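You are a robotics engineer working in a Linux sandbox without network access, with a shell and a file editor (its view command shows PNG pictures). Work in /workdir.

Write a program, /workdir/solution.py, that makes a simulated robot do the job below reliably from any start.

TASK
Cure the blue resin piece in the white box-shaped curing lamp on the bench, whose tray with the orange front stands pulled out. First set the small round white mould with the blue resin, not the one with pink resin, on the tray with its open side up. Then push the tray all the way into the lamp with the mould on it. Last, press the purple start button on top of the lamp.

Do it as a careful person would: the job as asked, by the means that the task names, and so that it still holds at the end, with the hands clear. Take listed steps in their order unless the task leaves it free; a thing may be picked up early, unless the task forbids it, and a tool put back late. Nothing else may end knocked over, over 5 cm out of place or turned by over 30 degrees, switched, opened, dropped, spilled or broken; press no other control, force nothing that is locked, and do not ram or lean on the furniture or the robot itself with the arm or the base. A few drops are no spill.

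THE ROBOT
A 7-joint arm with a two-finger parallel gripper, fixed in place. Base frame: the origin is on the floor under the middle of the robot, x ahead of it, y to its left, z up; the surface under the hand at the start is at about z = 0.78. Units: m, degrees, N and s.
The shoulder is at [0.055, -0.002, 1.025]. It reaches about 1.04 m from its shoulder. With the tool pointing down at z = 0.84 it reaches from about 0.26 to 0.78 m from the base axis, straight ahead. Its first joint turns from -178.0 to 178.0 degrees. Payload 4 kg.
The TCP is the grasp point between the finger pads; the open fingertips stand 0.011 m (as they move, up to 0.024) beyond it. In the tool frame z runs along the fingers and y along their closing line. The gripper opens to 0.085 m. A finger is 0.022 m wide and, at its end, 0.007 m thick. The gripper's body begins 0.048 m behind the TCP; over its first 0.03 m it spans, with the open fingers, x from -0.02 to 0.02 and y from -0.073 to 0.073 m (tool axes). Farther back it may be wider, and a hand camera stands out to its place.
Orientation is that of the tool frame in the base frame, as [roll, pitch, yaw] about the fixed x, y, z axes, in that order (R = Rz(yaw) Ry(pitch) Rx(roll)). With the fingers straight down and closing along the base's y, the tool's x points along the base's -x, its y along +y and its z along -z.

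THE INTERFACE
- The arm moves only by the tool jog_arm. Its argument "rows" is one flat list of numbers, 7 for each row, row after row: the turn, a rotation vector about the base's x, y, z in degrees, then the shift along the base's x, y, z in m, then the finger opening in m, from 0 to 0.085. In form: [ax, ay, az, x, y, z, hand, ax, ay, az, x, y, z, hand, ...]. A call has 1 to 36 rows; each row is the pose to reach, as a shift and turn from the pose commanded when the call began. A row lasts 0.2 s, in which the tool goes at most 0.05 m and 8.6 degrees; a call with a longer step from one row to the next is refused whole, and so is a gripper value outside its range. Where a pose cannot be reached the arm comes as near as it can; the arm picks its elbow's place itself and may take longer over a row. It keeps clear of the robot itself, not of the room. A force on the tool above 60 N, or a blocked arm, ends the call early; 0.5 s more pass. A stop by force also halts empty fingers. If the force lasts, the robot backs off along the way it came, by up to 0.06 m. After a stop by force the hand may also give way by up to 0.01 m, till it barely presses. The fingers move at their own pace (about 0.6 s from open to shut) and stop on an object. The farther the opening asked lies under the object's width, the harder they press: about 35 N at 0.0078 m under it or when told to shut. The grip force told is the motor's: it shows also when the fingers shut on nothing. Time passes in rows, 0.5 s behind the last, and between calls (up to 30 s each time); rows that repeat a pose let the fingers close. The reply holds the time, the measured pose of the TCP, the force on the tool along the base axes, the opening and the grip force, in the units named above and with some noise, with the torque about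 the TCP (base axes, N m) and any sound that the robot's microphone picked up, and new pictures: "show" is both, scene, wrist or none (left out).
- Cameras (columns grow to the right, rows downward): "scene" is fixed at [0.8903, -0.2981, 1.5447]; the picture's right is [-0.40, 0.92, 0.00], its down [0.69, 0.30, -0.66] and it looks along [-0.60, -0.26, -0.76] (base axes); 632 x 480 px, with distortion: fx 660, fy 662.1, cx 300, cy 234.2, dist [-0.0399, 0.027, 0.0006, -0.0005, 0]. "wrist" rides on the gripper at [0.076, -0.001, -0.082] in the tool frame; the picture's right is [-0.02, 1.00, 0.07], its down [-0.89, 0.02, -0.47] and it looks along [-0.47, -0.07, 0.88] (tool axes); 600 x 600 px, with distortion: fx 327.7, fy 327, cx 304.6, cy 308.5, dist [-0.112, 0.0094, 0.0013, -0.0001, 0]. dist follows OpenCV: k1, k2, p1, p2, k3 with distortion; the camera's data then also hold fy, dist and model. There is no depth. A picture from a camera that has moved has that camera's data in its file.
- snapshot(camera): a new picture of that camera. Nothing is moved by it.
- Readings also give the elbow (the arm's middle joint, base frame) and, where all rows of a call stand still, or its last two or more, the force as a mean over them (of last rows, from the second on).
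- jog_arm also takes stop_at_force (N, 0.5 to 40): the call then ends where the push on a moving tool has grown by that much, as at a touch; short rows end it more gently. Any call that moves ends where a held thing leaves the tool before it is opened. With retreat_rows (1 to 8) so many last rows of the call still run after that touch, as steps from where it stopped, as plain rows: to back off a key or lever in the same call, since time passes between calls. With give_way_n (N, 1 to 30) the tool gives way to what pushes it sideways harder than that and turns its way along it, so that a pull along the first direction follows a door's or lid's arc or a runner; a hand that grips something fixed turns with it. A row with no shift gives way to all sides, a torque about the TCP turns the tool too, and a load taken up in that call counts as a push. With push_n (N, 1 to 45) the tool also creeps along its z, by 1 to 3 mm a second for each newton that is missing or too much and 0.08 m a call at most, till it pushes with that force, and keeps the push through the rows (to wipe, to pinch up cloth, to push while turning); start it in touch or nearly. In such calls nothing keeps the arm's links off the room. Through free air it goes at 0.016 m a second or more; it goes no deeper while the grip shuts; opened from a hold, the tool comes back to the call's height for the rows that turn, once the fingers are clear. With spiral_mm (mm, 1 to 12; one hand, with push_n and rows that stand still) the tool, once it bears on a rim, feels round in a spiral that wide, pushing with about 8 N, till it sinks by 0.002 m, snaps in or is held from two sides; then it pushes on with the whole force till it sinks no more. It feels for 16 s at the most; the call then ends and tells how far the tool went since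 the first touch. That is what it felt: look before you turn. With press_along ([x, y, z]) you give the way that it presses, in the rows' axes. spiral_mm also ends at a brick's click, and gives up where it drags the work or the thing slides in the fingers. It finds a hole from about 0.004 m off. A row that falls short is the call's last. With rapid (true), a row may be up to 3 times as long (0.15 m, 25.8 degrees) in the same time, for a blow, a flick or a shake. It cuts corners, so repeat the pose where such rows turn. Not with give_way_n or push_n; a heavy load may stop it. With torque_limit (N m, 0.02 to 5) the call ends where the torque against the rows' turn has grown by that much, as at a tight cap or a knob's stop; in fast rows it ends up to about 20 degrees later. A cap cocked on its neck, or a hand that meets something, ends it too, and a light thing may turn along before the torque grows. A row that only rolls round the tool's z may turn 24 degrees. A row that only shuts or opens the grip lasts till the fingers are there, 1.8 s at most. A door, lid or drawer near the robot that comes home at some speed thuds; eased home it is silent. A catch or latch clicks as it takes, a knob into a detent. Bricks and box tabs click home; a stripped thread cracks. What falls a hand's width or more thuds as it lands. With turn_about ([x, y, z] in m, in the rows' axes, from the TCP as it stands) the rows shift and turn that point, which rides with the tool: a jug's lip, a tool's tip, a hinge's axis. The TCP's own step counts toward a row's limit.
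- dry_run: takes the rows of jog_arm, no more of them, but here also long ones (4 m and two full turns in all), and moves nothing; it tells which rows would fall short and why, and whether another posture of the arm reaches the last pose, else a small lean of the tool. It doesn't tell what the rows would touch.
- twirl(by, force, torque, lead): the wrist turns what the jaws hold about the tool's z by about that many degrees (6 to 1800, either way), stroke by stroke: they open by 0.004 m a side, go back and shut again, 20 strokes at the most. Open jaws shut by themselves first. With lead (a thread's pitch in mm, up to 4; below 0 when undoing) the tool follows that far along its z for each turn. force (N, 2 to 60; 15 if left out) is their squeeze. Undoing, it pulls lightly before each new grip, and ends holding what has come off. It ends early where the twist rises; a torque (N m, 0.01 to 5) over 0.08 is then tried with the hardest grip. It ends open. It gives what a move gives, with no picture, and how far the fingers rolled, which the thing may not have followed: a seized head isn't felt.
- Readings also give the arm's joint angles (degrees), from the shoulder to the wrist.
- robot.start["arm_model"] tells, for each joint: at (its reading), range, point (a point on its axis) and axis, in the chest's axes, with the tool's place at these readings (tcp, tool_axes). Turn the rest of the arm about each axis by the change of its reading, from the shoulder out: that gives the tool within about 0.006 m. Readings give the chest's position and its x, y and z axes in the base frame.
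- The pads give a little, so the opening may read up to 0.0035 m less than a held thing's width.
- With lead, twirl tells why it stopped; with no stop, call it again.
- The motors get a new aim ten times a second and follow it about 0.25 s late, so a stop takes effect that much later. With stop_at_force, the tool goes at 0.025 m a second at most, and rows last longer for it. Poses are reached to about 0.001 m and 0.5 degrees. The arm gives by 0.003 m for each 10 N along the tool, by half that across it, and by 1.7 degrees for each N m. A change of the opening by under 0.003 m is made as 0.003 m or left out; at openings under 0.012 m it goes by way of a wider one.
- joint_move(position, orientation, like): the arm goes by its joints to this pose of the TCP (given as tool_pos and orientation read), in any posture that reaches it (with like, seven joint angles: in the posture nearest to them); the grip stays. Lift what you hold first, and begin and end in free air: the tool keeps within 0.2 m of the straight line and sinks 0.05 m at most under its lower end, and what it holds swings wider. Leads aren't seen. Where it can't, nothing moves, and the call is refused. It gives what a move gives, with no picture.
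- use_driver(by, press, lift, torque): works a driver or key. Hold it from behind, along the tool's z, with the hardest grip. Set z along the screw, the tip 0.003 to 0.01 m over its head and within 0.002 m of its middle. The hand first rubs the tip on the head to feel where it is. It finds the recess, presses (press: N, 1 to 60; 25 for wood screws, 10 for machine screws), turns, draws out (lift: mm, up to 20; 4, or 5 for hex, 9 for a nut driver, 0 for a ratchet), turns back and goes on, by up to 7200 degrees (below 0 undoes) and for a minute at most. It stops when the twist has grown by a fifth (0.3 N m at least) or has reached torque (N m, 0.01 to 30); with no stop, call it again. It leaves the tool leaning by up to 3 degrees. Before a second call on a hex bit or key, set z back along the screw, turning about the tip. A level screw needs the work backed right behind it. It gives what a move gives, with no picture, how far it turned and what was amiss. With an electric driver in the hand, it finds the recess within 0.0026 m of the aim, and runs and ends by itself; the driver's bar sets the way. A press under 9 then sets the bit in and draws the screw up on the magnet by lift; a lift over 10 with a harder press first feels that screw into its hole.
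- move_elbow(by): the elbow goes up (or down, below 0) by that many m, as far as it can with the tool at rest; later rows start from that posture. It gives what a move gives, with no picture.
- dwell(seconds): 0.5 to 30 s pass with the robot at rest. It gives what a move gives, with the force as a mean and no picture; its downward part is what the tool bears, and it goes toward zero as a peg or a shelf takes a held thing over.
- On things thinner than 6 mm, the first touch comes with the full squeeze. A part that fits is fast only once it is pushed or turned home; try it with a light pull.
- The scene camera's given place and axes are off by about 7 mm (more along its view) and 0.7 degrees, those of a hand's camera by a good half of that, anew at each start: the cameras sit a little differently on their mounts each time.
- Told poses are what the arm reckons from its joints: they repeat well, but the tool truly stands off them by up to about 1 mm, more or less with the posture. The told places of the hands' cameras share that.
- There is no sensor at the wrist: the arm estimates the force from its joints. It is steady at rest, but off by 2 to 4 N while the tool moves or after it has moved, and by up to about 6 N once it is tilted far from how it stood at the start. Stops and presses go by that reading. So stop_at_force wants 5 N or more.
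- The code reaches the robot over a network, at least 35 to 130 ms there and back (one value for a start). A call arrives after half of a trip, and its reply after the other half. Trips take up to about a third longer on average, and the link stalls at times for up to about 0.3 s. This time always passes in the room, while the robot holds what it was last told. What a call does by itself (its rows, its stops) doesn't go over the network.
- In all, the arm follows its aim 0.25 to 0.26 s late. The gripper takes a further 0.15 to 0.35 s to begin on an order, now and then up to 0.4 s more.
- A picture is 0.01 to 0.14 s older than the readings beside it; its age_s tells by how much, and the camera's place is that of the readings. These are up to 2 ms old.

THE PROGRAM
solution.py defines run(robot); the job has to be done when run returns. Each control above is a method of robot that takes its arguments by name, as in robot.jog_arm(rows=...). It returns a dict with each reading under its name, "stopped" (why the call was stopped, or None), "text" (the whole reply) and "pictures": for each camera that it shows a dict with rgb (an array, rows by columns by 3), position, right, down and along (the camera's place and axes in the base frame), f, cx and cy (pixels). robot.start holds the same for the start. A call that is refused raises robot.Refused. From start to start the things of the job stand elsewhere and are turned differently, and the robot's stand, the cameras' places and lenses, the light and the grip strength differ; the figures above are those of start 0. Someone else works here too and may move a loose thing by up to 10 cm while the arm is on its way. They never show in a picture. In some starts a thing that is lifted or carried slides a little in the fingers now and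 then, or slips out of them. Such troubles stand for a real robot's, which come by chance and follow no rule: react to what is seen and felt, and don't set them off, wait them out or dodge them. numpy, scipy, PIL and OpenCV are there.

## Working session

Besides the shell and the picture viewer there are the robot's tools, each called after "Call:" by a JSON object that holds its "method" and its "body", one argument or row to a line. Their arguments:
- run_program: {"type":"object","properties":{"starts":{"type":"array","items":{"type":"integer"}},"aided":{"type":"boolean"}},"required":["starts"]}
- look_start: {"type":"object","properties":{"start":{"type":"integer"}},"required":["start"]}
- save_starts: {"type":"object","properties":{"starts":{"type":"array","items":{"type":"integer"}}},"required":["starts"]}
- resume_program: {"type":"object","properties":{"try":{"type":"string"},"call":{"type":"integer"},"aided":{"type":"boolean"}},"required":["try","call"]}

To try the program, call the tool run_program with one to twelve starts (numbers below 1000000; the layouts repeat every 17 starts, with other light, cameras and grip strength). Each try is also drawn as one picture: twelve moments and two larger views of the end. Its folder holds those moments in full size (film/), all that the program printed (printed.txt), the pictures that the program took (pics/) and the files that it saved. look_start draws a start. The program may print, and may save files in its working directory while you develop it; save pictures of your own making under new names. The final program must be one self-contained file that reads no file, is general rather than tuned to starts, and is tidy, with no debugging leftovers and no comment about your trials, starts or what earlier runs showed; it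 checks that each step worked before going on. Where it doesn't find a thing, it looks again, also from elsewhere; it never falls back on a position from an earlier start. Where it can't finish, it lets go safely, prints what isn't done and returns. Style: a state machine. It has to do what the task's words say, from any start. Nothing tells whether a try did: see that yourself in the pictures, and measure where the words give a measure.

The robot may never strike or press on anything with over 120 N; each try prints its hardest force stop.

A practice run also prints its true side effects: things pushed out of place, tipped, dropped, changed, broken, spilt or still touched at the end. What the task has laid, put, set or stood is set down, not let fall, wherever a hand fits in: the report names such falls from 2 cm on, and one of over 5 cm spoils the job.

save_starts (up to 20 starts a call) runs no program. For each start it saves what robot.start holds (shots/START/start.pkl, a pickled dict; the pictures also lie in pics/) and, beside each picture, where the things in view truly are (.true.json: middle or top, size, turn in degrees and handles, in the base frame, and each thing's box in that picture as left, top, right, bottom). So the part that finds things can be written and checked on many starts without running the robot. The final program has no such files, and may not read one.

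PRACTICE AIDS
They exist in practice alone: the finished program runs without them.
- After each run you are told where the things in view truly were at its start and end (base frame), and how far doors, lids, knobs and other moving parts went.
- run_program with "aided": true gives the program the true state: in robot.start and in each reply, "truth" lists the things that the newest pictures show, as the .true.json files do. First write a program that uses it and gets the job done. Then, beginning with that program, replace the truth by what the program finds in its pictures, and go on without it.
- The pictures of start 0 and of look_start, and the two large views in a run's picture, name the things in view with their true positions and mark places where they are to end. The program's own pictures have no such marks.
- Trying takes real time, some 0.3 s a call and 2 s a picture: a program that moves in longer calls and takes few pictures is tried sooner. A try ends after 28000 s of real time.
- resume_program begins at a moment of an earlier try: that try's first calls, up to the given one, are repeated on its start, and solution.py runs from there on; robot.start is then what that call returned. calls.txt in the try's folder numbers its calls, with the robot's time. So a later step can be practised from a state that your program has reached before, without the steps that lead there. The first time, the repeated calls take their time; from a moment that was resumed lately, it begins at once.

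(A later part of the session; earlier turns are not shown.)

```bash
cd /workdir && cat dev/sol.py
```

```text
"""Cure the blue resin: set its mould on the lamp's tray, push the tray in, press start.

Lengths are in metres and angles in degrees. A hand attitude is a heading (the way that
the hand camera's side faces) and a lean (how far the fingers point that way from
straight down). The closing line of the fingers is always level.
"""
from collections import Counter, namedtuple
from itertools import product

import cv2
import numpy as np
from scipy.optimize import least_squares
from scipy.spatial.transform import Rotation

UP = np.array([0.0, 0.0, 1.0])
NOMINAL_BENCH = 0.78

# The mould.
MOULD_RADIUS = 0.028
MOULD_HEIGHT = 0.016
RESIN_HEIGHT = 0.0116

# The lamp, as (inward, left, up) from the bench under the middle of the tray's front.
FRONT_BOX = ((-0.0025, 0.0025), (-0.0783, 0.0783), (0.005, 0.0537))
HANDLE_BOX = ((-0.030, 0.0), (-0.035, 0.035), (0.031, 0.039))
HANDLE_MIDDLE = np.array([-0.0257, 0.0, 0.035])
HANDLE_RADIUS = 0.004
TRAY_MIDDLE = np.array([0.073, 0.0, 0.010])
# These hold for the shut tray; its opening adds to the inward coordinate.
HOUSING_BOX = ((0.003, 0.163), (-0.100, 0.100), (0.0, 0.085))
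BUTTON_MIDDLE = np.array([0.033, -0.060, 0.0872])
BUTTON_HALF_HEIGHT = 0.0025
DISPLAY_BOX = ((0.025, 0.053), (-0.017, 0.057), (0.085, 0.085))

# The arm.
SHOULDER = np.array([0.06, 0.0, 1.025])
UPPER_ARM, FOREARM, WRIST_TO_TCP = 0.4208, 0.3143, 0.3095

# The hand, in the tool frame: fingertips, finger links, body, base, camera and wrist.
HAND_BOXES = np.array([
    ((-0.011, 0.011), (-0.046, 0.046), (-0.025, 0.016)),
    ((-0.014, 0.014), (-0.062, 0.062), (-0.048, -0.015)),
    ((-0.020, 0.020), (-0.073, 0.073), (-0.078, -0.048)),
    ((-0.040, 0.040), (-0.073, 0.073), (-0.310, -0.078)),
    ((0.040, 0.110), (-0.028, 0.028), (-0.310, -0.068)),
    ((-0.047, 0.080), (-0.047, 0.047), (-0.310, -0.140)),
])
FINGER_HALF_WIDTH = 0.011
OPEN, AROUND_MOULD, GRIP, PUSHER, SHUT = 0.085, 0.075, 0.046, 0.020, 0.0
TIP_LENGTH = {AROUND_MOULD: 0.015, GRIP: 0.021, SHUT: 0.024}


def direction(heading):
    return np.array([np.cos(np.radians(heading)), np.sin(np.radians(heading)), 0.0])


def bearing(point):
    """The heading from the shoulder to a point."""
    return np.degrees(np.arctan2(point[1] - SHOULDER[1], point[0] - SHOULDER[0]))


def wrap(angle):
    return (angle + 180.0) % 360.0 - 180.0


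def level_distance(a, b):
    return np.linalg.norm((np.asarray(a) - b)[..., :2], axis=-1)


def box_points(box, spacing=np.inf):
    """A lattice that fills a box; its corners if no spacing is given."""
    axes = [np.linspace(lo, hi, 2 + int((hi - lo) / spacing)) for lo, hi in box]
    return np.stack(np.meshgrid(*axes, indexing="ij"), axis=-1).reshape(-1, 3)


def level_grid(centre, radius, cell):
    steps = np.arange(-round(radius / cell), round(radius / cell) + 1) * cell
    x, y = np.meshgrid(steps, steps, indexing="ij")
    return np.stack([x, y, np.zeros_like(x)], axis=-1) + centre


# --------------------------------------------------------------------------- seeing

class View:
    """A picture with its camera.

    `mount` corrects the camera's told place and axes (a shift and a turn in its own frame);
    `hand` is the pose of the hand that carried it.
    """

    def __init__(self, picture, mount=np.zeros(6), hand=None):
        self.picture, self.hand = picture, hand
        self.rgb = picture["rgb"]
        self.focal = np.array([picture["f"], picture.get("fy", picture["f"])])
        self.centre = np.array([picture["cx"], picture["cy"]])
        self.dist = np.array(picture.get("dist", np.zeros(5)), float)
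        told = np.array([picture["right"], picture["down"], picture["along"]]).T
        self.position = picture["position"] + told @ mount[:3]
        self.axes = told @ cv2.Rodrigues(mount[3:])[0]

    def ideal(self, points):
        """Distortion-free picture coordinates of points, for a focal length of one."""
        local = (np.asarray(points) - self.position) @ self.axes
        return local[..., :2] / np.maximum(local[..., 2:], 1e-4)

    def rays(self, ideal):
        return np.concatenate([ideal, np.ones_like(ideal[..., :1])], axis=-1) @ self.axes.T

    def clear_of_fingers(self, points):
        tip = self.hand.position + self.hand.rotation @ (0.016, 0.0, 0.014)
        normal = np.cross(self.hand.rotation[:, 1], tip - self.position)
        return (points - self.position) @ normal > 0

    def sample(self, grid):
        """The colours at a 2-D grid of points, and which of the points are in the picture."""
        x, y = np.moveaxis(np.clip(self.ideal(grid), -3, 3).astype(np.float32), -1, 0)
        k1, k2, p1, p2, k3 = self.dist.astype(np.float32)
        r2 = x * x + y * y
        gain = 1 + r2 * (k1 + r2 * (k2 + r2 * k3))
        col = (x * gain + 2 * p1 * x * y + p2 * (r2 + 2 * x * x)) * self.focal[0] + self.centre[0]
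        row = (y * gain + 2 * p2 * x * y + p1 * (r2 + 2 * y * y)) * self.focal[1] + self.centre[1]
        rows, cols = self.rgb.shape[:2]
        seen = (r2 < 3) & (col >= 0) & (col <= cols - 1) & (row >= 0) & (row <= rows - 1)
        colours = cv2.remap(self.rgb.astype(np.float32), col.astype(np.float32),
                            row.astype(np.float32), cv2.INTER_LINEAR,
                            borderMode=cv2.BORDER_REPLICATE)
        return colours, seen


# A small round patch of colour on white: its radius, the ring of white round it, its height
# over the bench, and the range of its hue once that white is taken as neutral.
Spot = namedtuple("Spot", "radius ring height hues")
RESIN = Spot(0.007, (0.010, 0.025), RESIN_HEIGHT, (185, 242))
BUTTON = Spot(0.009, (0.015, 0.026), BUTTON_MIDDLE[2], (250, 310))


def tint(colours):
    """How much bluer than yellow a colour is; both spots stand out from white by it."""
    logs = np.log(colours + 8)
    return logs[..., 2] - (logs[..., 0] + logs[..., 1]) / 2


def ring_mean(image, inner, outer, cell):
    radii = level_distance(level_grid(0, outer, cell), 0)
    kernel = ((radii >= inner) & (radii <= outer)).astype(np.float32)
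    return cv2.filter2D(image, -1, kernel / kernel.sum())


def examine_spot(view, spot, place):
    """(score, exact middle) if a spot of this kind lies at about this place, else None."""
    cell = 0.0005
    grid = level_grid(place, spot.ring[1], cell)
    colours, seen = view.sample(grid)
    radii = level_distance(grid, place)
    core, ring = radii < 0.7 * spot.radius, (radii > spot.ring[0]) & (radii < spot.ring[1])
    if not seen[radii < spot.ring[0]].all():
        return None
    white = np.median(colours[ring], axis=0)
    excess = tint(colours) - tint(white)
    peak = np.percentile(excess[core], 75)
    if peak < 0.12 or white.mean() < max(70, np.median(view.rgb[::8, ::8])):
        return None
    if white.min() < 0.65 * white.max() or np.mean(np.abs(excess[ring]) > 0.4 * peak) > 0.15:
        return None
    if np.mean(colours[ring].mean(axis=1) < 0.5 * white.mean()) > 0.25:
        return None
    patch = (excess > 0.45 * peak) & (radii < 1.2 * spot.ring[0])
    shade = np.median(colours[patch], axis=0) / white
    hue = cv2.cvtColor(shade.reshape(1, 1, 3), cv2.COLOR_RGB2HSV)[0, 0, 0]
    moments = cv2.moments(cv2.convexHull(grid[patch][:, :2].astype(np.float32) * 1000))
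    area = moments["m00"] * 1e-6
    size = np.sqrt(area / np.pi) / spot.radius
    if not (spot.hues[0] < hue < spot.hues[1] and 0.65 < size < 1.6):
        return None
    if patch.sum() * cell ** 2 < 0.65 * area:
        return None
    middle = np.array([moments["m10"], moments["m01"]]) / moments["m00"] / 1000
    return min(peak, 0.5) / (0.05 + excess[ring].std()), np.append(middle, place[2])


def find_spots(view, spot, around, radius):
    """The middles of such spots on the level of `around` and near it, the clearest first."""
    cell = 0.002
    grid = level_grid(around, radius + spot.ring[1], cell)
    colours, seen = view.sample(grid)
    tints = tint(colours)
    surround = ring_mean(tints, *spot.ring, cell)
    spread = np.sqrt(np.maximum(ring_mean(tints ** 2, *spot.ring, cell) - surround ** 2, 0))
    response = ring_mean(tints, 0, spot.radius, cell) - surround - spread
    response[~seen | (level_distance(grid, around) > radius)] = 0
    peaks = (response > 0.04) & (response == cv2.dilate(response, np.ones((9, 9))))
    places = grid[peaks][np.argsort(-response[peaks])[:40]]
    found = [hit for hit in (examine_spot(view, spot, place) for place in places) if hit]
    return [middle for score, middle in sorted(found, key=lambda hit: -hit[0]) if score > 1.8]


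def find_spot(view, spot, around, radius):
    return next(iter(find_spots(view, spot, around, radius)), None)


def has_rim(view, resin):
    """Whether a white disc of the mould's size stands out from the bench round this spot."""
    spokes = np.array([direction(angle) for angle in range(0, 360, 10)])
    radii = MOULD_RADIUS * np.array([0.8, 1.5])
    rim, beyond = view.sample(resin + radii[:, None, None] * spokes)[0].mean(axis=-1)
    return np.mean(beyond < 0.8 * rim) > 0.65


def triangulate(sightings):
    """The point nearest to the lines of sight (view, point), and its largest miss."""
    rays = [(point - view.position) / np.linalg.norm(point - view.position)
            for view, point in sightings]
    across = np.array([np.eye(3) - np.outer(ray, ray) for ray in rays])
    offsets = np.einsum("nij,nj->ni", across, [point for _, point in sightings])
    point = np.linalg.solve(across.sum(axis=0), offsets.sum(axis=0))
    return point, np.linalg.norm(across @ point - offsets, axis=1).max()


class Lamp(namedtuple("Lamp", "x y bench heading opening")):
    """Where the tray's front stands, which way the tray slides in and how far it is out."""

    @property
    def inward(self):
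        return direction(self.heading)

    @property
    def axes(self):
        return np.array([self.inward, direction(self.heading + 90), UP])

    @property
    def button(self):
        return self.on_housing(BUTTON_MIDDLE)

    def on_tray(self, local):
        return np.asarray(local) @ self.axes + self[:3]

    def on_housing(self, local):
        return self.on_tray(local) + self.opening * self.inward

    def local(self, points):
        return (np.asarray(points) - self[:3]) @ self.axes.T

    @classmethod
    def from_button(cls, button, heading, opening):
        return cls(*(button - cls(0, 0, 0, heading, opening).button), heading, opening)


def orangeness(colours):
    """The colours' chroma where their hue is orange, else zero."""
    red, green, blue = np.moveaxis(colours, -1, 0)
    return np.clip(np.minimum(red - blue, 4 * (red - green)), 0, None)


def guess_lamp(view, button):
    """The lamp with this button whose orange front and white top suit the picture best."""
    white = np.median(view.sample(level_grid(button, 0.025, 0.002))[0], axis=(0, 1))
    balance = (white.mean() / white).astype(np.float32)
    face = box_points(((0, 0), (-0.07, 0.07), (0.012, 0.05)), 0.01)
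    top = box_points(((0.005, 0.08), (-0.088, 0.088), (0.085, 0.085)), 0.02)
    lamps = [Lamp.from_button(button, heading, opening)
             for heading in range(-180, 180, 3) for opening in np.arange(0, 0.145, 0.008)]
    colours, seen = view.sample(np.array([lamp.on_tray(face) for lamp in lamps]))
    colours *= balance
    orange = np.clip(3 * orangeness(colours) / (colours[..., 0] + 20) - 0.6, 0, 1)
    score = (orange * seen).mean(axis=1)
    colours, _ = view.sample(np.array([lamp.on_housing(top) for lamp in lamps]))
    score *= (colours.min(axis=-1) > 0.6 * white.min()).mean(axis=1)
    return lamps[score.argmax()] if score.max() > 0.25 else None


def front_outline(view, lamp):
    """Ideal picture points all round the orange front near where `lamp` has it, or None."""
    corners = view.ideal(lamp.on_tray(box_points(FRONT_BOX)))
    cell = 0.5 / view.focal[0]
    low, high = np.clip([corners.min(axis=0) - 0.12, corners.max(axis=0) + 0.12], -1.7, 1.7)
    if (high - low).min() < 0.1:
        return None
    grid = np.stack(np.meshgrid(*(np.arange(a, b, cell) for a, b in zip(low, high))), axis=-1)
    colours, seen = view.sample(view.position + view.rays(grid))
    chroma = cv2.GaussianBlur(orangeness(colours), (0, 0), 1.0)
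    expected = np.zeros(chroma.shape, np.uint8)
    cv2.fillConvexPoly(expected, cv2.convexHull(((corners - low) / cell).astype(np.int32)), 1)
    inside, outside = np.median(chroma[expected > 0]), np.median(chroma[expected == 0])
    if not inside > outside + 20:
        return None
    count, labels = cv2.connectedComponents((chroma > 0.45 * inside + 0.55 * outside).astype(np.uint8))
    sizes = np.bincount(labels.ravel(), minlength=count)
    belongs = (np.bincount(labels[expected > 0], minlength=count) > 0.4 * sizes) & (sizes > 40)
    front = belongs[labels] & (labels > 0)
    if front.sum() < 0.3 * expected.sum() or not seen[front].all():
        return None
    hull = cv2.convexHull(grid[front].astype(np.float32))[:, 0]
    hull = np.vstack([hull, hull[:1]])
    lengths = np.append(0, np.cumsum(np.linalg.norm(np.diff(hull, axis=0), axis=1)))
    stations = np.linspace(0, lengths[-1], 60, endpoint=False)
    return np.stack([np.interp(stations, lengths, hull[:, i]) for i in (0, 1)], axis=1)


def outline_misfit(view, lamp, outline):
    """How far each outline point lies outside the front's blurred silhouette, in pixels."""
    blur = 0.85
    corners = view.ideal(lamp.on_tray(box_points(FRONT_BOX)))
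    polygon = corners[cv2.convexHull(corners.astype(np.float32), returnPoints=False)[:, 0]]
    edges = np.roll(polygon, -1, axis=0) - polygon
    normals = edges[:, ::-1] * [1, -1] / np.linalg.norm(edges, axis=1, keepdims=True)
    beyond = outline @ normals.T - (polygon * normals).sum(axis=1)
    return beyond.max(axis=1) * view.focal[0] - blur


def fit_lamp(views, lamp, mount, calibrate=False):
    """Fit the lamp to its button and front in hand views, and if asked the camera's mount.

    Returns (lamp, mount), or None where the views don't agree on one lamp.
    """
    for search in (0.04, 0.015):
        marks = []
        for view in views:
            view = View(view.picture, mount)
            button, outline = find_spot(view, BUTTON, lamp.button, search), front_outline(view, lamp)
            marks.append((view.picture, None if button is None else view.ideal(button), outline))
        if sum(button is not None and outline is not None for _, button, outline in marks) < 2:
            return None

        def unpack(x, mount=mount):
            return Lamp(*x[:5]), x[5:] if calibrate else mount

        def misfits(x):
            trial, trial_mount = unpack(x)
            buttons, outlines = [], []
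            for picture, button, outline in marks:
                view = View(picture, trial_mount)
                if button is not None:
                    buttons.append((view.ideal(trial.button) - button) * view.focal)
                if outline is not None:
                    outlines.append(outline_misfit(view, trial, outline))
< truncated lines 337-612 >
...k_from(self, *poses):
        """The views from those of the poses that exist."""
        views = []
        for pose in filter(None, poses):
            self.rise()
            self.arm.swing(pose)
            views.append(self.look())
        self.views += views
        return views

    def look_around(self):
        """Views to search in: the scene camera's, the latest of the hand, then new ones."""
        yield View(self.robot.snapshot(camera="scene")["pictures"]["scene"])
        yield from self.views[:-5:-1]
        ahead = bearing(self.lamp.button if self.lamp else self.robot.start["tool_pos"])
        for turn, reach in product((0, -30, 30, -60, 60), (0.42, 0.65)):
            target = np.append((SHOULDER + reach * direction(ahead + turn))[:2], self.bench)
            yield from self.look_from(self.viewpoint(target, ahead + turn, 25, 0.42))

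    def rise(self):
        """Bring the empty hand up into free air and open it."""
        height = self.bench + self.TRAVEL_HEIGHT
        if self.arm.pose.position[2] < height - 0.015:
            self.arm.move(self.arm.pose.backed(
                (height - self.arm.pose.position[2]) / np.cos(np.radians(self.arm.pose.lean))))
        if self.arm.opening != OPEN:
            self.arm.set_fingers(OPEN)

    def lamp_viewpoint(self, turn, lean=48):
        target = self.lamp.on_tray((0.3 * self.lamp.opening + 0.01, 0.0, 0.05))
        return self.viewpoint(target, self.lamp.heading + turn, lean, 0.31)

    def measure_lamp(self, calibrate=False):
        """Fit the lamp anew. Returns the views that it took, or None if the fit failed."""
        attitudes = [(40, 48), (0, 48), (0, 20), (-40, 48)] if calibrate else [(30, 48), (-30, 48), (0, 48)]
        views = self.look_from(*(self.lamp_viewpoint(*attitude) for attitude in attitudes))
        fit = fit_lamp(views, self.lamp, self.mount, calibrate)
        if fit is None:
            return None
        self.lamp, self.mount = fit
        self.bench = self.lamp.bench
        self.views = [View(view.picture, self.mount, view.hand) for view in self.views]
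        return self.views[-len(views):]

    # Planning

    @property
    def mould(self):
        """The middle of the mould's underside."""
        return self.resin - RESIN_HEIGHT * UP

    @staticmethod
    def hold(mould, heading, lean):
        """The pose that holds a mould standing at this place, the fingertips just above its foot."""
        depth = 0.010
        tips = FINGER_HALF_WIDTH * np.sin(np.radians(lean)) + 0.002
        along = TIP_LENGTH[GRIP] - (depth - tips) / np.cos(np.radians(lean))
        return Pose.placing((0, 0, along), mould + depth * UP, heading, lean)

    def seat(self):
        """Where the mould is to stand: the tray's middle, kept clear of the housing's edge."""
        inward = min(TRAY_MIDDLE[0], HOUSING_BOX[0][0] + self.lamp.opening - MOULD_RADIUS - 0.018)
        if inward < MOULD_RADIUS + 0.012:
            raise Trouble("the tray isn't out far enough to take the mould")
        return self.lamp.on_tray((inward, *TRAY_MIDDLE[1:]))

    def on_tray(self):
        offset = np.abs(self.lamp.local(self.mould) - TRAY_MIDDLE)
        return offset[:2].max() < 0.022 and offset[2] < 0.005

    def choose_grasp(self, obstacles):
        """The grasp with the most room round the hand, turned as little as that allows."""
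        best, best_score = None, -np.inf
        for lean, turn in product((6, 9, 12, 16, 22), range(-140, 141, 7)):
            grasp = self.hold(self.mould, self.lamp.heading + turn, lean)
            release = self.hold(self.seat(), self.lamp.heading, lean)
            needed = (grasp, self.hover(grasp), release, release.shifted(0.12 * UP))
            if any(posture(pose) is None for pose in needed):
                continue
            score = min(clearance(grasp, obstacles), 0.018) - 4e-5 * abs(turn) - 2e-4 * abs(lean - 12)
            if score > best_score:
                best, best_score = grasp, score
        if best is None:
            raise Trouble("the mould is out of reach")
        return best

    def hover(self, pose):
        return pose.backed(self.TRAVEL_HEIGHT - 0.015)

    def carrying_path(self):
        """From the grasp to just over the tray, no higher than what stands between asks for."""
        lifted = [self.grasp.shifted(0.005 * UP)]
        inward, left, _ = self.lamp.local(self.mould)
        reach = MOULD_RADIUS + 0.012
        if HANDLE_BOX[0][0] - reach < inward < 0 and abs(left) < HANDLE_BOX[1][1] + reach:
            lifted.append(lifted[0].shifted((HANDLE_BOX[0][0] - reach - inward) * self.lamp.inward))
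        release = self.hold(self.seat(), self.lamp.heading, self.grasp.lean)
        middle = np.append((self.mould + self.seat())[:2] / 2, self.bench)
        things = self.beside_lamp(standing_things(
            self.views, self.mould, middle, level_distance(middle, self.mould) + 0.1))
        obstacles = np.vstack([things, self.lamp.on_tray(box_points(FRONT_BOX, 0.01))])
        loaded = np.vstack([HAND_BOXES, [((-0.03, 0.03), (-0.03, 0.03), (0.0, 0.024))]])
        for height in self.bench + np.arange(0.09, 0.18, 0.01):
            first = lifted[-1].backed(height - lifted[-1].position[2]).at_height(height)
            last = release.at_height(height)
            if all(clearance(first.toward(last, share), obstacles, loaded) > 0.004
                   for share in np.linspace(0, 1, 16)):
                break
        return [*lifted, first, last, release.shifted(0.02 * UP)]

    def beside_lamp(self, points):
        """The points that aren't part of the lamp, whose shape is known better."""
        inward, left, _ = self.lamp.local(points).T
        return points[(inward < HANDLE_BOX[0][0] - 0.012) | (np.abs(left) > HOUSING_BOX[1][1] + 0.005)]

    # States

    def find_lamp(self):
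        level = np.append(SHOULDER[:2], self.bench + BUTTON.height)
        for view in self.look_around():
            for rough in find_spots(view, BUTTON, level, 1.0)[:2]:
                heading = bearing(rough)
                target = rough - 0.10 * direction(heading) - 0.04 * UP
                for near in self.look_from(self.viewpoint(target, heading, 42, 0.38)):
                    button = find_spot(near, BUTTON, rough, 0.15)
                    lamp = None if button is None else guess_lamp(near, button)
                    if lamp:
                        self.lamp = lamp
                        return self.survey_lamp
        raise Trouble("the lamp wasn't found")

    def survey_lamp(self):
        if not self.measure_lamp(calibrate=True):
            return self.find_lamp
        return self.push_tray if self.done else self.find_mould

    def find_mould(self):
        level = np.append(SHOULDER[:2], self.bench + RESIN.height)
        over_tray = self.lamp.on_tray(TRAY_MIDDLE) + RESIN.height * UP
        for view in self.look_around():
            spots = [spot for spot in find_spots(view, RESIN, level, 0.9) if has_rim(view, spot)]
            for rough in spots[:2] + find_spots(view, RESIN, over_tray, 0.08):
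                for near in self.look_from(self.viewpoint(rough, bearing(rough), 30, 0.33)):
                    self.resin = find_spot(near, RESIN, rough, 0.13)
                    if self.resin is not None:
                        return self.survey_mould
        raise Trouble("the mould with the blue resin wasn't found open side up")

    def survey_mould(self):
        between = (self.mould + self.lamp.on_tray((0, 0, 0))) / 2
        if level_distance(between, self.mould) > 0.10:
            self.look_from(self.viewpoint(between, bearing(between), 14, 0.33))
        heading = bearing(self.resin)
        views = self.look_from(*(self.viewpoint(self.resin, heading, lean, 0.29, side)
                                 for lean, side in ((14, 0.15), (42, 0.0), (14, -0.15))))
        sightings = [(view, find_spot(view, RESIN, self.resin, 0.025)) for view in views]
        sightings = [(view, spot) for view, spot in sightings if spot is not None]
        if len(sightings) < 2:
            return self.find_mould
        self.resin, miss = triangulate(sightings)
        if miss > 0.003 or not -0.006 < self.mould[2] - self.bench < 0.05:
            return self.find_mould
        if self.on_tray():
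            return self.check_mould
        things = standing_things(views, self.mould, np.append(self.mould[:2], self.bench), 0.14)
        obstacles = np.vstack([self.beside_lamp(things), lamp_points(self.lamp)])
        self.grasp = self.choose_grasp(obstacles[level_distance(obstacles, self.mould) < 0.14])
        return self.reach_mould

    def mould_stayed(self):
        resin = find_spot(self.look(), RESIN, self.resin, 0.02)
        return resin is not None and level_distance(resin, self.resin) < 0.005

    def reach_mould(self):
        self.arm.swing(self.hover(self.grasp))
        self.path = self.carrying_path()
        if not self.arm.can_follow([self.grasp, *self.path]):
            raise Trouble("the arm can't carry the mould to the tray")
        self.arm.move(self.grasp.backed(0.025), AROUND_MOULD, speed=0.10)
        if not self.mould_stayed():
            return self.find_mould
        return self.grip_mould

    def grip_mould(self):
        """Touch what the mould stands on, then leave room for the fingers, which lengthen as they close."""
        room = TIP_LENGTH[GRIP] - TIP_LENGTH[AROUND_MOULD] + 0.002
        self.arm.move(self.grasp, speed=0.025, touch=10)
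        touched = self.arm.feel_for(self.grasp.shifted(-room * UP))
        error = self.arm.pose.position[2] + room - self.grasp.position[2]
        if not touched or abs(error) > 0.007:
            return self.find_mould
        self.arm.move(self.grasp.shifted(error * UP))
        if not self.mould_stayed():
            return self.find_mould
        self.arm.set_fingers(GRIP)
        if not self.arm.holding:
            return self.recover
        self.path = [pose.shifted(error * UP) for pose in self.path]
        return self.carry_mould

    def carry_mould(self):
        for pose in self.path:
            short = np.linalg.norm(pose.position - self.arm.pose.position) < 0.04
            self.arm.move(pose, speed=0.03 if short else 0.08)
            if not self.arm.holding:
                return self.recover
        return self.set_down

    def recover(self):
        """The fingers are empty: open them, and let a dropped mould come to rest."""
        self.arm.set_fingers(AROUND_MOULD)
        self.rise()
        self.arm.rest(2.0)
        self.views.append(self.look())
        return self.find_mould

    def set_down(self):
        release = self.path[-1].shifted(-0.02 * UP)
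        if not self.arm.feel_for(release, beyond=0.006):
            raise Trouble("the tray wasn't felt under the mould")
        self.arm.set_fingers(AROUND_MOULD)
        self.resin = self.seat() + RESIN_HEIGHT * UP
        return self.check_mould

    def check_mould(self):
        views = self.measure_lamp()
        if not views:
            return self.find_lamp
        sightings = [(view, find_spot(view, RESIN, self.resin, 0.05)) for view in views]
        sightings = [(view, spot) for view, spot in sightings if spot is not None]
        if len(sightings) < 2:
            return self.find_mould
        self.resin, _ = triangulate(sightings)
        if not self.on_tray():
            return self.survey_mould
        self.done = 1
        return self.push_tray

    def push_tray(self):
        """Ease the tray home. The lamp slides on the bench too lightly for the stop to be felt."""
        lamp = self.lamp
        contact = Pose.placing((FINGER_HALF_WIDTH + HANDLE_RADIUS, 0.0, 0.010),
                               lamp.on_tray(HANDLE_MIDDLE), lamp.heading, 18)
        home = contact.shifted(lamp.opening * lamp.inward)
        ready = contact.shifted(-0.012 * lamp.inward)
        self.arm.move(ready.backed(0.13), PUSHER)
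        self.arm.move(ready, speed=0.08)
        if lamp.opening > 0.01:
            self.arm.move(home.shifted(-0.008 * lamp.inward), speed=0.025, touch=40)
        self.arm.move(home.shifted((0.003 + 0.002 * self.pushes) * lamp.inward), speed=0.003, touch=40)
        self.pushes += 1
        self.arm.move(self.arm.pose.shifted(-0.015 * lamp.inward), speed=0.05)
        self.lamp = Lamp.from_button(lamp.button, lamp.heading, 0.0)
        return self.check_tray

    def check_tray(self):
        views = self.measure_lamp()
        if not views:
            return self.find_lamp
        if self.lamp.opening > 0.0015:
            return self.push_tray
        self.idle_display = read_display(views[-1], self.lamp)
        self.done = 2
        return self.press_start

    def press_start(self):
        depth, force = ((0.008, 20), (0.014, 30), (0.022, 40))[min(self.presses, 2)]
        top = self.lamp.button + BUTTON_HALF_HEIGHT * UP
        edge = (-FINGER_HALF_WIDTH, 0.0, TIP_LENGTH[SHUT])
        poses = (Pose.placing(edge, top, bearing(top), lean) for lean in range(20, 61, 4))
        contact = next((pose for pose in poses if posture(pose.shifted(0.04 * UP)) is not None), None)
        if contact is None:
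            raise Trouble("the start button is out of reach")
        above = contact.shifted(0.03 * UP)
        self.arm.move(above.backed(0.06), SHUT)
        self.arm.move(above)
        self.arm.move(contact.shifted(0.006 * UP), speed=0.04)
        self.arm.move(contact.shifted(-depth * UP), speed=0.006, touch=force)
        self.presses += 1
        self.arm.move(above, speed=0.05)
        return self.check_start

    def check_start(self):
        view, = self.look_from(self.lamp_viewpoint(0))
        if same_reading(self.idle_display, read_display(view, self.lamp)):
            return self.check_tray
        self.done = 3
        return self.wait_for_cure

    def wait_for_cure(self):
        """Stand clear till the display has stopped counting down."""
        shown = read_display(self.views[-1], self.lamp)
        for _ in range(20):
            self.arm.rest(8.0)
            before, shown = shown, read_display(self.look(), self.lamp)
            if same_reading(before, shown):
                return None
        raise Trouble("the lamp is still running")

    def let_go(self):
        """Set a held mould down where it came from, and take the hand clear."""
        try:
            if self.arm.holding:
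                height = max(self.arm.pose.position[2], self.path[-2].position[2])
                self.arm.move(self.arm.pose.at_height(height), speed=0.08)
                for pose in self.path[-3::-1]:
                    self.arm.move(pose, speed=0.08)
                self.arm.feel_for(self.grasp)
            if self.arm.opening == GRIP:
                self.arm.set_fingers(AROUND_MOULD)
            self.rise()
        except (Trouble, self.robot.Refused) as trouble:
            print(f"The hand couldn't be taken clear: {trouble}.")


def run(robot):
    Job(robot).run()
```

```bash
cd /workdir && ls && ls runs 2>/dev/null | tail -30; cat dev/debug_tail.py; cat dev/build.sh
```

```text
dev
pics
runs
shots
solution.py
start0
002_start0
003_start0
007_start1
007_start14
007_start3
007_start4
007_start5
007_start7
008_start17
008_start20
008_start21
008_start31
009_start1
009_start10
009_start11
009_start12
009_start13
009_start15
009_start16
009_start2
009_start21
009_start6
009_start8
009_start9


# ---- development instrumentation
import pickle as _pk, functools as _ft, time as _tm
_LOG=[]; _OUT=[]
def _say(*a): _OUT.append(' '.join(str(np.round(x,4).tolist()) if isinstance(x,(np.ndarray,float,Lamp)) else str(x) for x in a))
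class _Spy:
    def __init__(s,r): s._r=r; s.start=r.start; s.Refused=r.Refused; s.state='start'
    def __getattr__(s,n):
        f=getattr(s._r,n)
        def g(**k):
            try: r=f(**k)
            except s.Refused as e: _say('   REFUSED',n,str(e)[:200]); raise
            if n=='dry_run': _say('   dry',r['text'][:300])
            elif 'tool_pos' in r and n!='dwell':
                _say('  ',n[:5],r['time'],r['tool_pos'],'F',r['force'],'w',r['gripper_width'],r['grasp_force'],np.round(r['joint angles']).astype(int).tolist(),(r['stopped'] or '')[:70],r.get('heard',''),'SHORT' if 'out of reach' in r['text'] else '')
            if n=='snapshot' and k['camera']=='scene': _LOG.append((s.state,'scene',r['pictures']['scene'],None,None))
            return r
        return g
def _wrap(n):
    f=getattr(Job,n)
    @_ft.wraps(f)
    def g(self):
        self.robot.state=n; _say('STATE',n); t=_tm.process_time(); _STATES.append(n)
        r=f(self)
        if n in('survey_lamp','check_mould','check_tray'): _say('  lamp',self.lamp,'button',self.lamp.button,'mount',self.mount)
        if n in('survey_mould','check_mould') and self.resin is not None: _say('  mould',self.mould,'grasp',self.grasp and (round(self.grasp.heading),self.grasp.lean))
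        if n=='reach_mould': _say('  carry height',self.path[-2].position[2]-self.bench)
        _LOG.append((n,'state',dict(lamp=self.lamp and tuple(self.lamp),resin=self.resin,grasp=self.grasp and tuple(self.grasp),path=self.path and [tuple(p) for p in self.path],cpu=_tm.process_time()-t),self.mount,None))
        return r
    setattr(Job,n,g)
_STATES=[]
for _n in 'find_lamp survey_lamp find_mould survey_mould reach_mould grip_mould carry_mould recover set_down check_mould push_tray check_tray press_start check_start wait_for_cure'.split(): _wrap(_n)
_look=Job.look
def _look2(self):
    v=_look(self); _LOG.append((self.robot.state,'wrist',v.picture,self.mount,tuple(v.hand))); return v
Job.look=_look2
def run(robot):
    try: Job(_Spy(robot)).run()
    finally:
        normal='find_lamp survey_lamp find_mould survey_mould reach_mould grip_mould carry_mould set_down check_mould push_tray check_tray press_start check_start wait_for_cure'
        if ' '.join(_STATES)!=normal: print(' '.join(_STATES))
        open('out.txt','w').write('\n'.join(_OUT)+'\n')
        _pk.dump([(a,b,{**c,'rgb':cv2.imencode('.png',c['rgb'])[1]} if b!='state' else c,d,e) for a,b,c,d,e in _LOG],open('log.pkl','wb'))
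cd /workdir; cat dev/sol.py dev/debug_tail.py > solution.py
```

```bash
cd /workdir && sed -n 335,615p dev/sol.py
```

```text
                    outlines.append(outline_misfit(view, trial, outline))
            return np.array(buttons), np.array(outlines), trial_mount

        def residuals(x):
            buttons, outlines, trial_mount = misfits(x)
            return np.concatenate([buttons.ravel() / 0.35, outlines.ravel() / 1.5,
                                   trial_mount[:3] / 0.004, trial_mount[3:] / 0.006])

        x = np.append(lamp, mount if calibrate else [])
        x = least_squares(residuals, x, x_scale="jac", loss="soft_l1", max_nfev=40).x
        lamp, mount = unpack(x)
    buttons, outlines, _ = misfits(x)
    if np.abs(buttons).max() > 2.5 or np.sort(np.median(np.abs(outlines), axis=1))[1] > 1.2:
        return None
    return lamp, mount


def read_display(view, lamp):
    """The display's face as a flat grey picture."""
    (near, far), (right, left), (height, _) = DISPLAY_BOX
    x, y = np.meshgrid(np.arange(near, far, 0.0005), np.arange(right, left, 0.0005))
    return view.sample(lamp.on_housing(np.stack([x, y, np.full_like(x, height)], axis=-1)))[0][..., 1]


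def same_reading(first, second):
    return cv2.matchTemplate(first, second[6:-6, 6:-6], cv2.TM_CCOEFF_NORMED).max() > 0.93


def standing_things(views, mould, centre, radius):
    """Points that fill what stands on the bench round `centre`, the mould left out.

    Space is free where any of the views shows bare bench through it.
    """
    cell, levels = 0.005, np.arange(0.005, 0.14, 0.01)
    ground = level_grid(centre, radius, cell)
    points = ground[None] + levels[:, None, None, None] * UP
    filled = np.ones(points.shape[:3], bool)
    for view in views:
        colours, seen = view.sample(points.reshape(-1, len(ground), 3))
        seen = seen.reshape(filled.shape) & view.clear_of_fingers(points)
        if seen[0].sum() < 400:
            continue
        logs = np.log(colours.reshape(*filled.shape, 3) + 10)
        shades = logs[0][seen[0]]
        low, high = np.percentile(shades.mean(axis=1), [20, 55])
        logs -= np.median(shades[(shades.mean(axis=1) >= low) & (shades.mean(axis=1) <= high)], axis=0)
        filled &= ~(seen & (logs.mean(axis=-1) < 0.3) & (np.ptp(logs, axis=-1) < 0.25))
    share_below = np.cumsum(filled, axis=0) / np.arange(1, len(levels) + 1)[:, None, None]
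    filled &= (share_below >= 0.7) & (level_distance(ground, mould) > MOULD_RADIUS + 0.006)

    # The floor beyond the bench's edge isn't bare bench either, but nothing stands there.
    _, labels = cv2.connectedComponents(filled.any(axis=0).astype(np.uint8))
    nearest = labels.flat[level_distance(ground, SHOULDER).argmin()]
    if nearest and level_distance(ground, SHOULDER).min() < 0.25:
        filled &= labels != nearest
    return points[filled]


def lamp_points(lamp):
    return np.vstack([lamp.on_tray(box_points(FRONT_BOX, 0.005)),
                      lamp.on_tray(box_points(HANDLE_BOX, 0.005)),
                      lamp.on_housing(box_points(HOUSING_BOX, 0.012))])


# --------------------------------------------------------------------------- moving

class Trouble(Exception):
    """The job can't go on."""


class Pose(namedtuple("Pose", "position heading lean")):
    @property
    def rotation(self):
        return Rotation.from_euler("xyz", [180, -self.lean, self.heading], degrees=True).as_matrix()

    def shifted(self, shift):
        return self._replace(position=self.position + shift)

    def at_height(self, z):
        return self.shifted((z - self.position[2]) * UP)

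    def backed(self, distance):
        """This pose drawn back along the fingers."""
        return self.shifted(-distance * self.rotation[:, 2])

    def toward(self, other, share):
        """The pose part way to another; the hand never turns by way of facing the robot."""
        middle = bearing((self.position + other.position) / 2)
        turn = wrap(other.heading - middle) - wrap(self.heading - middle)
        return Pose(self.position + share * (other.position - self.position),
                    self.heading + share * turn, self.lean + share * (other.lean - self.lean))

    @classmethod
    def placing(cls, tool_point, target, heading, lean):
        """The pose of this attitude that brings a point of the tool frame to a target."""
        pose = cls(np.asarray(target), heading, lean)
        return pose.shifted(-pose.rotation @ tool_point)


def posture(pose, most_folded=140):
    """Joint angles that reach a pose with the elbow up, clear of limits and dead points, or None."""
    rotation = pose.rotation
    wrist = pose.position - WRIST_TO_TCP * rotation[:, 2]
    out, rise = level_distance(wrist, SHOULDER), wrist[2] - SHOULDER[2]
    span = np.hypot(out, rise)
    if span > 0.715 or out < 0.16:
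        return None
    elbow = np.arccos((span ** 2 - UPPER_ARM ** 2 - FOREARM ** 2) / (2 * UPPER_ARM * FOREARM))
    lift = np.arctan2(out, rise) - np.arcsin(FOREARM * np.sin(elbow) / span)
    forearm = Rotation.from_euler("ZY", [np.radians(bearing(wrist)), lift + elbow]).as_matrix()
    hand = forearm.T @ rotation * [-1, -1, 1]
    bend = np.arccos(np.clip(hand[2, 2], -1, 1))
    roll, spin = -np.arctan2(hand[1, 2], hand[0, 2]), -np.arctan2(hand[2, 1], -hand[2, 0])
    angles = np.append(bearing(wrist), np.degrees([lift, 0, elbow, roll, bend, spin]))
    within = (np.abs(angles) < [150, 120, 170, most_folded, 90, 112, 150]).all()
    return angles if within and angles[5] > 14 else None


def clearance(pose, points, boxes=HAND_BOXES):
    """A soft minimum of the distances from the hand to points; it falls as more come near."""
    softness = 0.003
    local = ((points - pose.position) @ pose.rotation)[:, None]
    gaps = np.maximum(np.maximum(boxes[..., 0] - local, local - boxes[..., 1]), 0)
    distances = np.sqrt((gaps ** 2).sum(axis=-1).min(axis=-1))
    return -softness * np.log(np.exp(-distances / softness).sum() + 1e-9)


class Arm:
    """Moves by absolute poses and keeps the newest readings."""

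    ROW_TIME, ROW_TURN, MOST_ROWS = 0.2, 7.0, 34

    def __init__(self, robot):
        self.robot, self.reading, self.opening = robot, robot.start, OPEN
        self.pose = self.measured

    @property
    def measured(self):
        _, pitch, yaw = self.reading["orientation"]
        return Pose(np.array(self.reading["tool_pos"]), yaw, -pitch)

    @property
    def holding(self):
        return self.opening == GRIP and GRIP + 0.002 < self.reading["gripper_width"] < 0.064

    def row(self, pose, opening):
        turn = Rotation.from_matrix(pose.rotation @ self.pose.rotation.T).as_rotvec(degrees=True)
        return [*turn.tolist(), *(pose.position - self.pose.position).tolist(), opening]

    def can_follow(self, poses):
        rows = [value for pose in poses for value in self.row(pose, self.opening)]
        return "every row is in reach" in self.robot.dry_run(rows=rows)["text"]

    def swing(self, goal):
        """Go through free air, ending with the elbow up; if need be by way of a roomy pose."""
        if self.by_joints(goal):
            return
        heading = bearing(self.pose.position + goal.position - SHOULDER)
        roomy = Pose(SHOULDER + 0.45 * direction(heading) + 0.08 * UP, heading, 5.0)
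        if not self.by_joints(roomy):
            self.move(roomy)
            self.by_joints(roomy)
        if not self.by_joints(goal):
            self.move(goal)

    def by_joints(self, goal):
        try:
            self.reading = self.robot.joint_move(
                position=goal.position.tolist(), like=posture(goal).tolist(),
                orientation=[180.0, -float(goal.lean), float(wrap(goal.heading))])
        except self.robot.Refused:
            return False
        self.arrive(goal)
        return True

    def move(self, goal, opening=None, speed=0.15, touch=None):
        """Go in a straight line. False if a touch of that force or a lost load ended it."""
        self.opening = self.opening if opening is None else opening
        start, loaded = self.pose, self.holding
        goal = start.toward(goal, 1.0)
        shift = goal.position - start.position
        turn = np.hypot(goal.heading - start.heading, goal.lean - start.lean)
        count = int(max(np.linalg.norm(shift) / (speed * self.ROW_TIME), turn / self.ROW_TURN)) + 1
        path = [start.toward(goal, step / count) for step in range(1, count + 1)]
        options = {"stop_at_force": touch} if touch else {}
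        for first in range(0, count, self.MOST_ROWS):
            poses = path[first:first + self.MOST_ROWS]
            rows = [value for pose in poses for value in self.row(pose, self.opening)]
            self.reading = self.robot.jog_arm(rows=rows, **options)
            if self.reading["stopped"]:
                share = (self.measured.position - start.position) @ shift / (shift @ shift + 1e-12)
                self.pose = start.toward(goal, share)
                if not touch and not (loaded and not self.holding):
                    raise Trouble(f"the arm was stopped ({self.reading['stopped']})")
                return False
            self.arrive(poses[-1], 0.03 if touch else 0.008)
        return True

    def arrive(self, goal, tolerance=0.008):
        if np.linalg.norm(self.measured.position - goal.position) > tolerance:
            self.pose = self.measured
            raise Trouble("the arm fell short of a pose")
        self.pose = goal

    def set_fingers(self, opening):
        self.move(self.pose, opening)

    def feel_for(self, expected, beyond=0.012):
        """Lower the hand till it bears on something near `expected`; False if it doesn't.

        The force reading wanders, so an early stop counts only once it has repeated.
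        """
        previous = np.inf
        for _ in range(6):
            if self.move(expected.shifted(-beyond * UP), speed=0.008, touch=7):
                return False
            height = self.pose.position[2]
            if height < expected.position[2] + 0.0015 or previous - height < 0.0008:
                return True
            previous = height
        return False

    def rest(self, seconds=0.5):
        self.reading = self.robot.dwell(seconds=seconds)


# --------------------------------------------------------------------------- the job

class Job:
    """A state machine: each state is a method that returns the next one, or None at the end."""

    TRAVEL_HEIGHT = 0.19
    MOST_VISITS = 8

    def __init__(self, robot):
        self.robot, self.arm = robot, Arm(robot)
        self.mount = np.zeros(6)
        self.views = [View(robot.start["pictures"]["wrist"], hand=self.arm.pose)]
        self.camera = (self.views[0].position - self.arm.pose.position) @ self.arm.pose.rotation
        self.bench = NOMINAL_BENCH
        self.lamp = self.resin = self.grasp = self.path = self.idle_display = None
        self.pushes = self.presses = 0
        self.to_do = ["setting the mould on the tray", "pushing the tray in", "starting the lamp"]
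        self.done = 0

    def run(self):
        state, visits = self.find_lamp, Counter()
        try:
            while state:
                visits[state] += 1
                if visits[state] > self.MOST_VISITS:
                    raise Trouble(f"the step {state.__name__} kept failing")
                state = state()
        except (Trouble, self.robot.Refused) as trouble:
            self.let_go()
            print(f"Not done: {', '.join(self.to_do[self.done:]) or 'waiting for the cure'}; {trouble}.")
        else:
            print("Done: the mould is on the tray, the tray is in and the lamp was started.")

    # Looking

    def viewpoint(self, target, heading, lean, distance, side=0.0):
        """The pose in reach and free air nearest to this lean that has a target in clear view."""
        for change, farther in product(sorted(range(-48, 30, 4), key=abs), (0.0, 0.04)):
            sight = self.camera + (distance + farther) * np.array([-0.17, 0, 0.985]) + (0, side, 0)
            pose = Pose.placing(sight, target, heading, lean + change)
            pose = pose.at_height(max(pose.position[2], self.bench + self.TRAVEL_HEIGHT))
            if posture(pose, most_folded=130) is not None:
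                return pose
        return None

    def look(self):
        self.arm.rest()
        picture = self.robot.snapshot(camera="wrist")["pictures"]["wrist"]
        return View(picture, self.mount, self.arm.measured)

    def look_from(self, *poses):
        """The views from those of the poses that exist."""
        views = []
        for pose in filter(None, poses):
            self.rise()
```

```bash
cd /workdir && for d in runs/009_*; do echo "== $d: refused $(grep -c REFUSED $d/out.txt) calls $(wc -l < $d/calls.txt) $(grep 'carry height' $d/out.txt | tr '\n' ' ') thud $(grep -c thud $d/out.txt)"; cat $d/printed.txt; done; ls runs/009_start9
```

```text
== runs/009_start1: refused 0 calls 96   carry height 0.1  thud 0
Done: the mould is on the tray, the tray is in and the lamp was started.
== runs/009_start10: refused 0 calls 112   carry height 0.1   carry height 0.1  thud 0
Done: the mould is on the tray, the tray is in and the lamp was started.
find_lamp survey_lamp find_mould survey_mould reach_mould find_mould survey_mould reach_mould grip_mould carry_mould set_down check_mould push_tray check_tray press_start check_start wait_for_cure
== runs/009_start11: refused 0 calls 95   carry height 0.1  thud 1
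Done: the mould is on the tray, the tray is in and the lamp was started.
== runs/009_start12: refused 0 calls 95   carry height 0.1  thud 0
Done: the mould is on the tray, the tray is in and the lamp was started.
== runs/009_start13: refused 0 calls 99   carry height 0.1  thud 0
Done: the mould is on the tray, the tray is in and the lamp was started.
== runs/009_start15: refused 0 calls 96   carry height 0.1  thud 0
Done: the mould is on the tray, the tray is in and the lamp was started.
== runs/009_start16: refused 4 calls 101   carry height 0.1  thud 0
Done: the mould is on the tray, the tray is in and the lamp was started.
== runs/009_start2: refused 0 calls 93   carry height 0.1  thud 0
Done: the mould is on the tray, the tray is in and the lamp was started.
== runs/009_start21: refused 2 calls 97   carry height 0.11  thud 0
Done: the mould is on the tray, the tray is in and the lamp was started.
== runs/009_start6: refused 0 calls 99   carry height 0.1  thud 0
Done: the mould is on the tray, the tray is in and the lamp was started.
== runs/009_start8: refused 0 calls 99   carry height 0.1  thud 1
Done: the mould is on the tray, the tray is in and the lamp was started.
== runs/009_start9: refused 6 calls 105   carry height 0.1  thud 0
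Done: the mould is on the tray, the tray is in and the lamp was started.
calls.txt
film
film.png
log.pkl
out.txt
pics
printed.txt
solution.py
```

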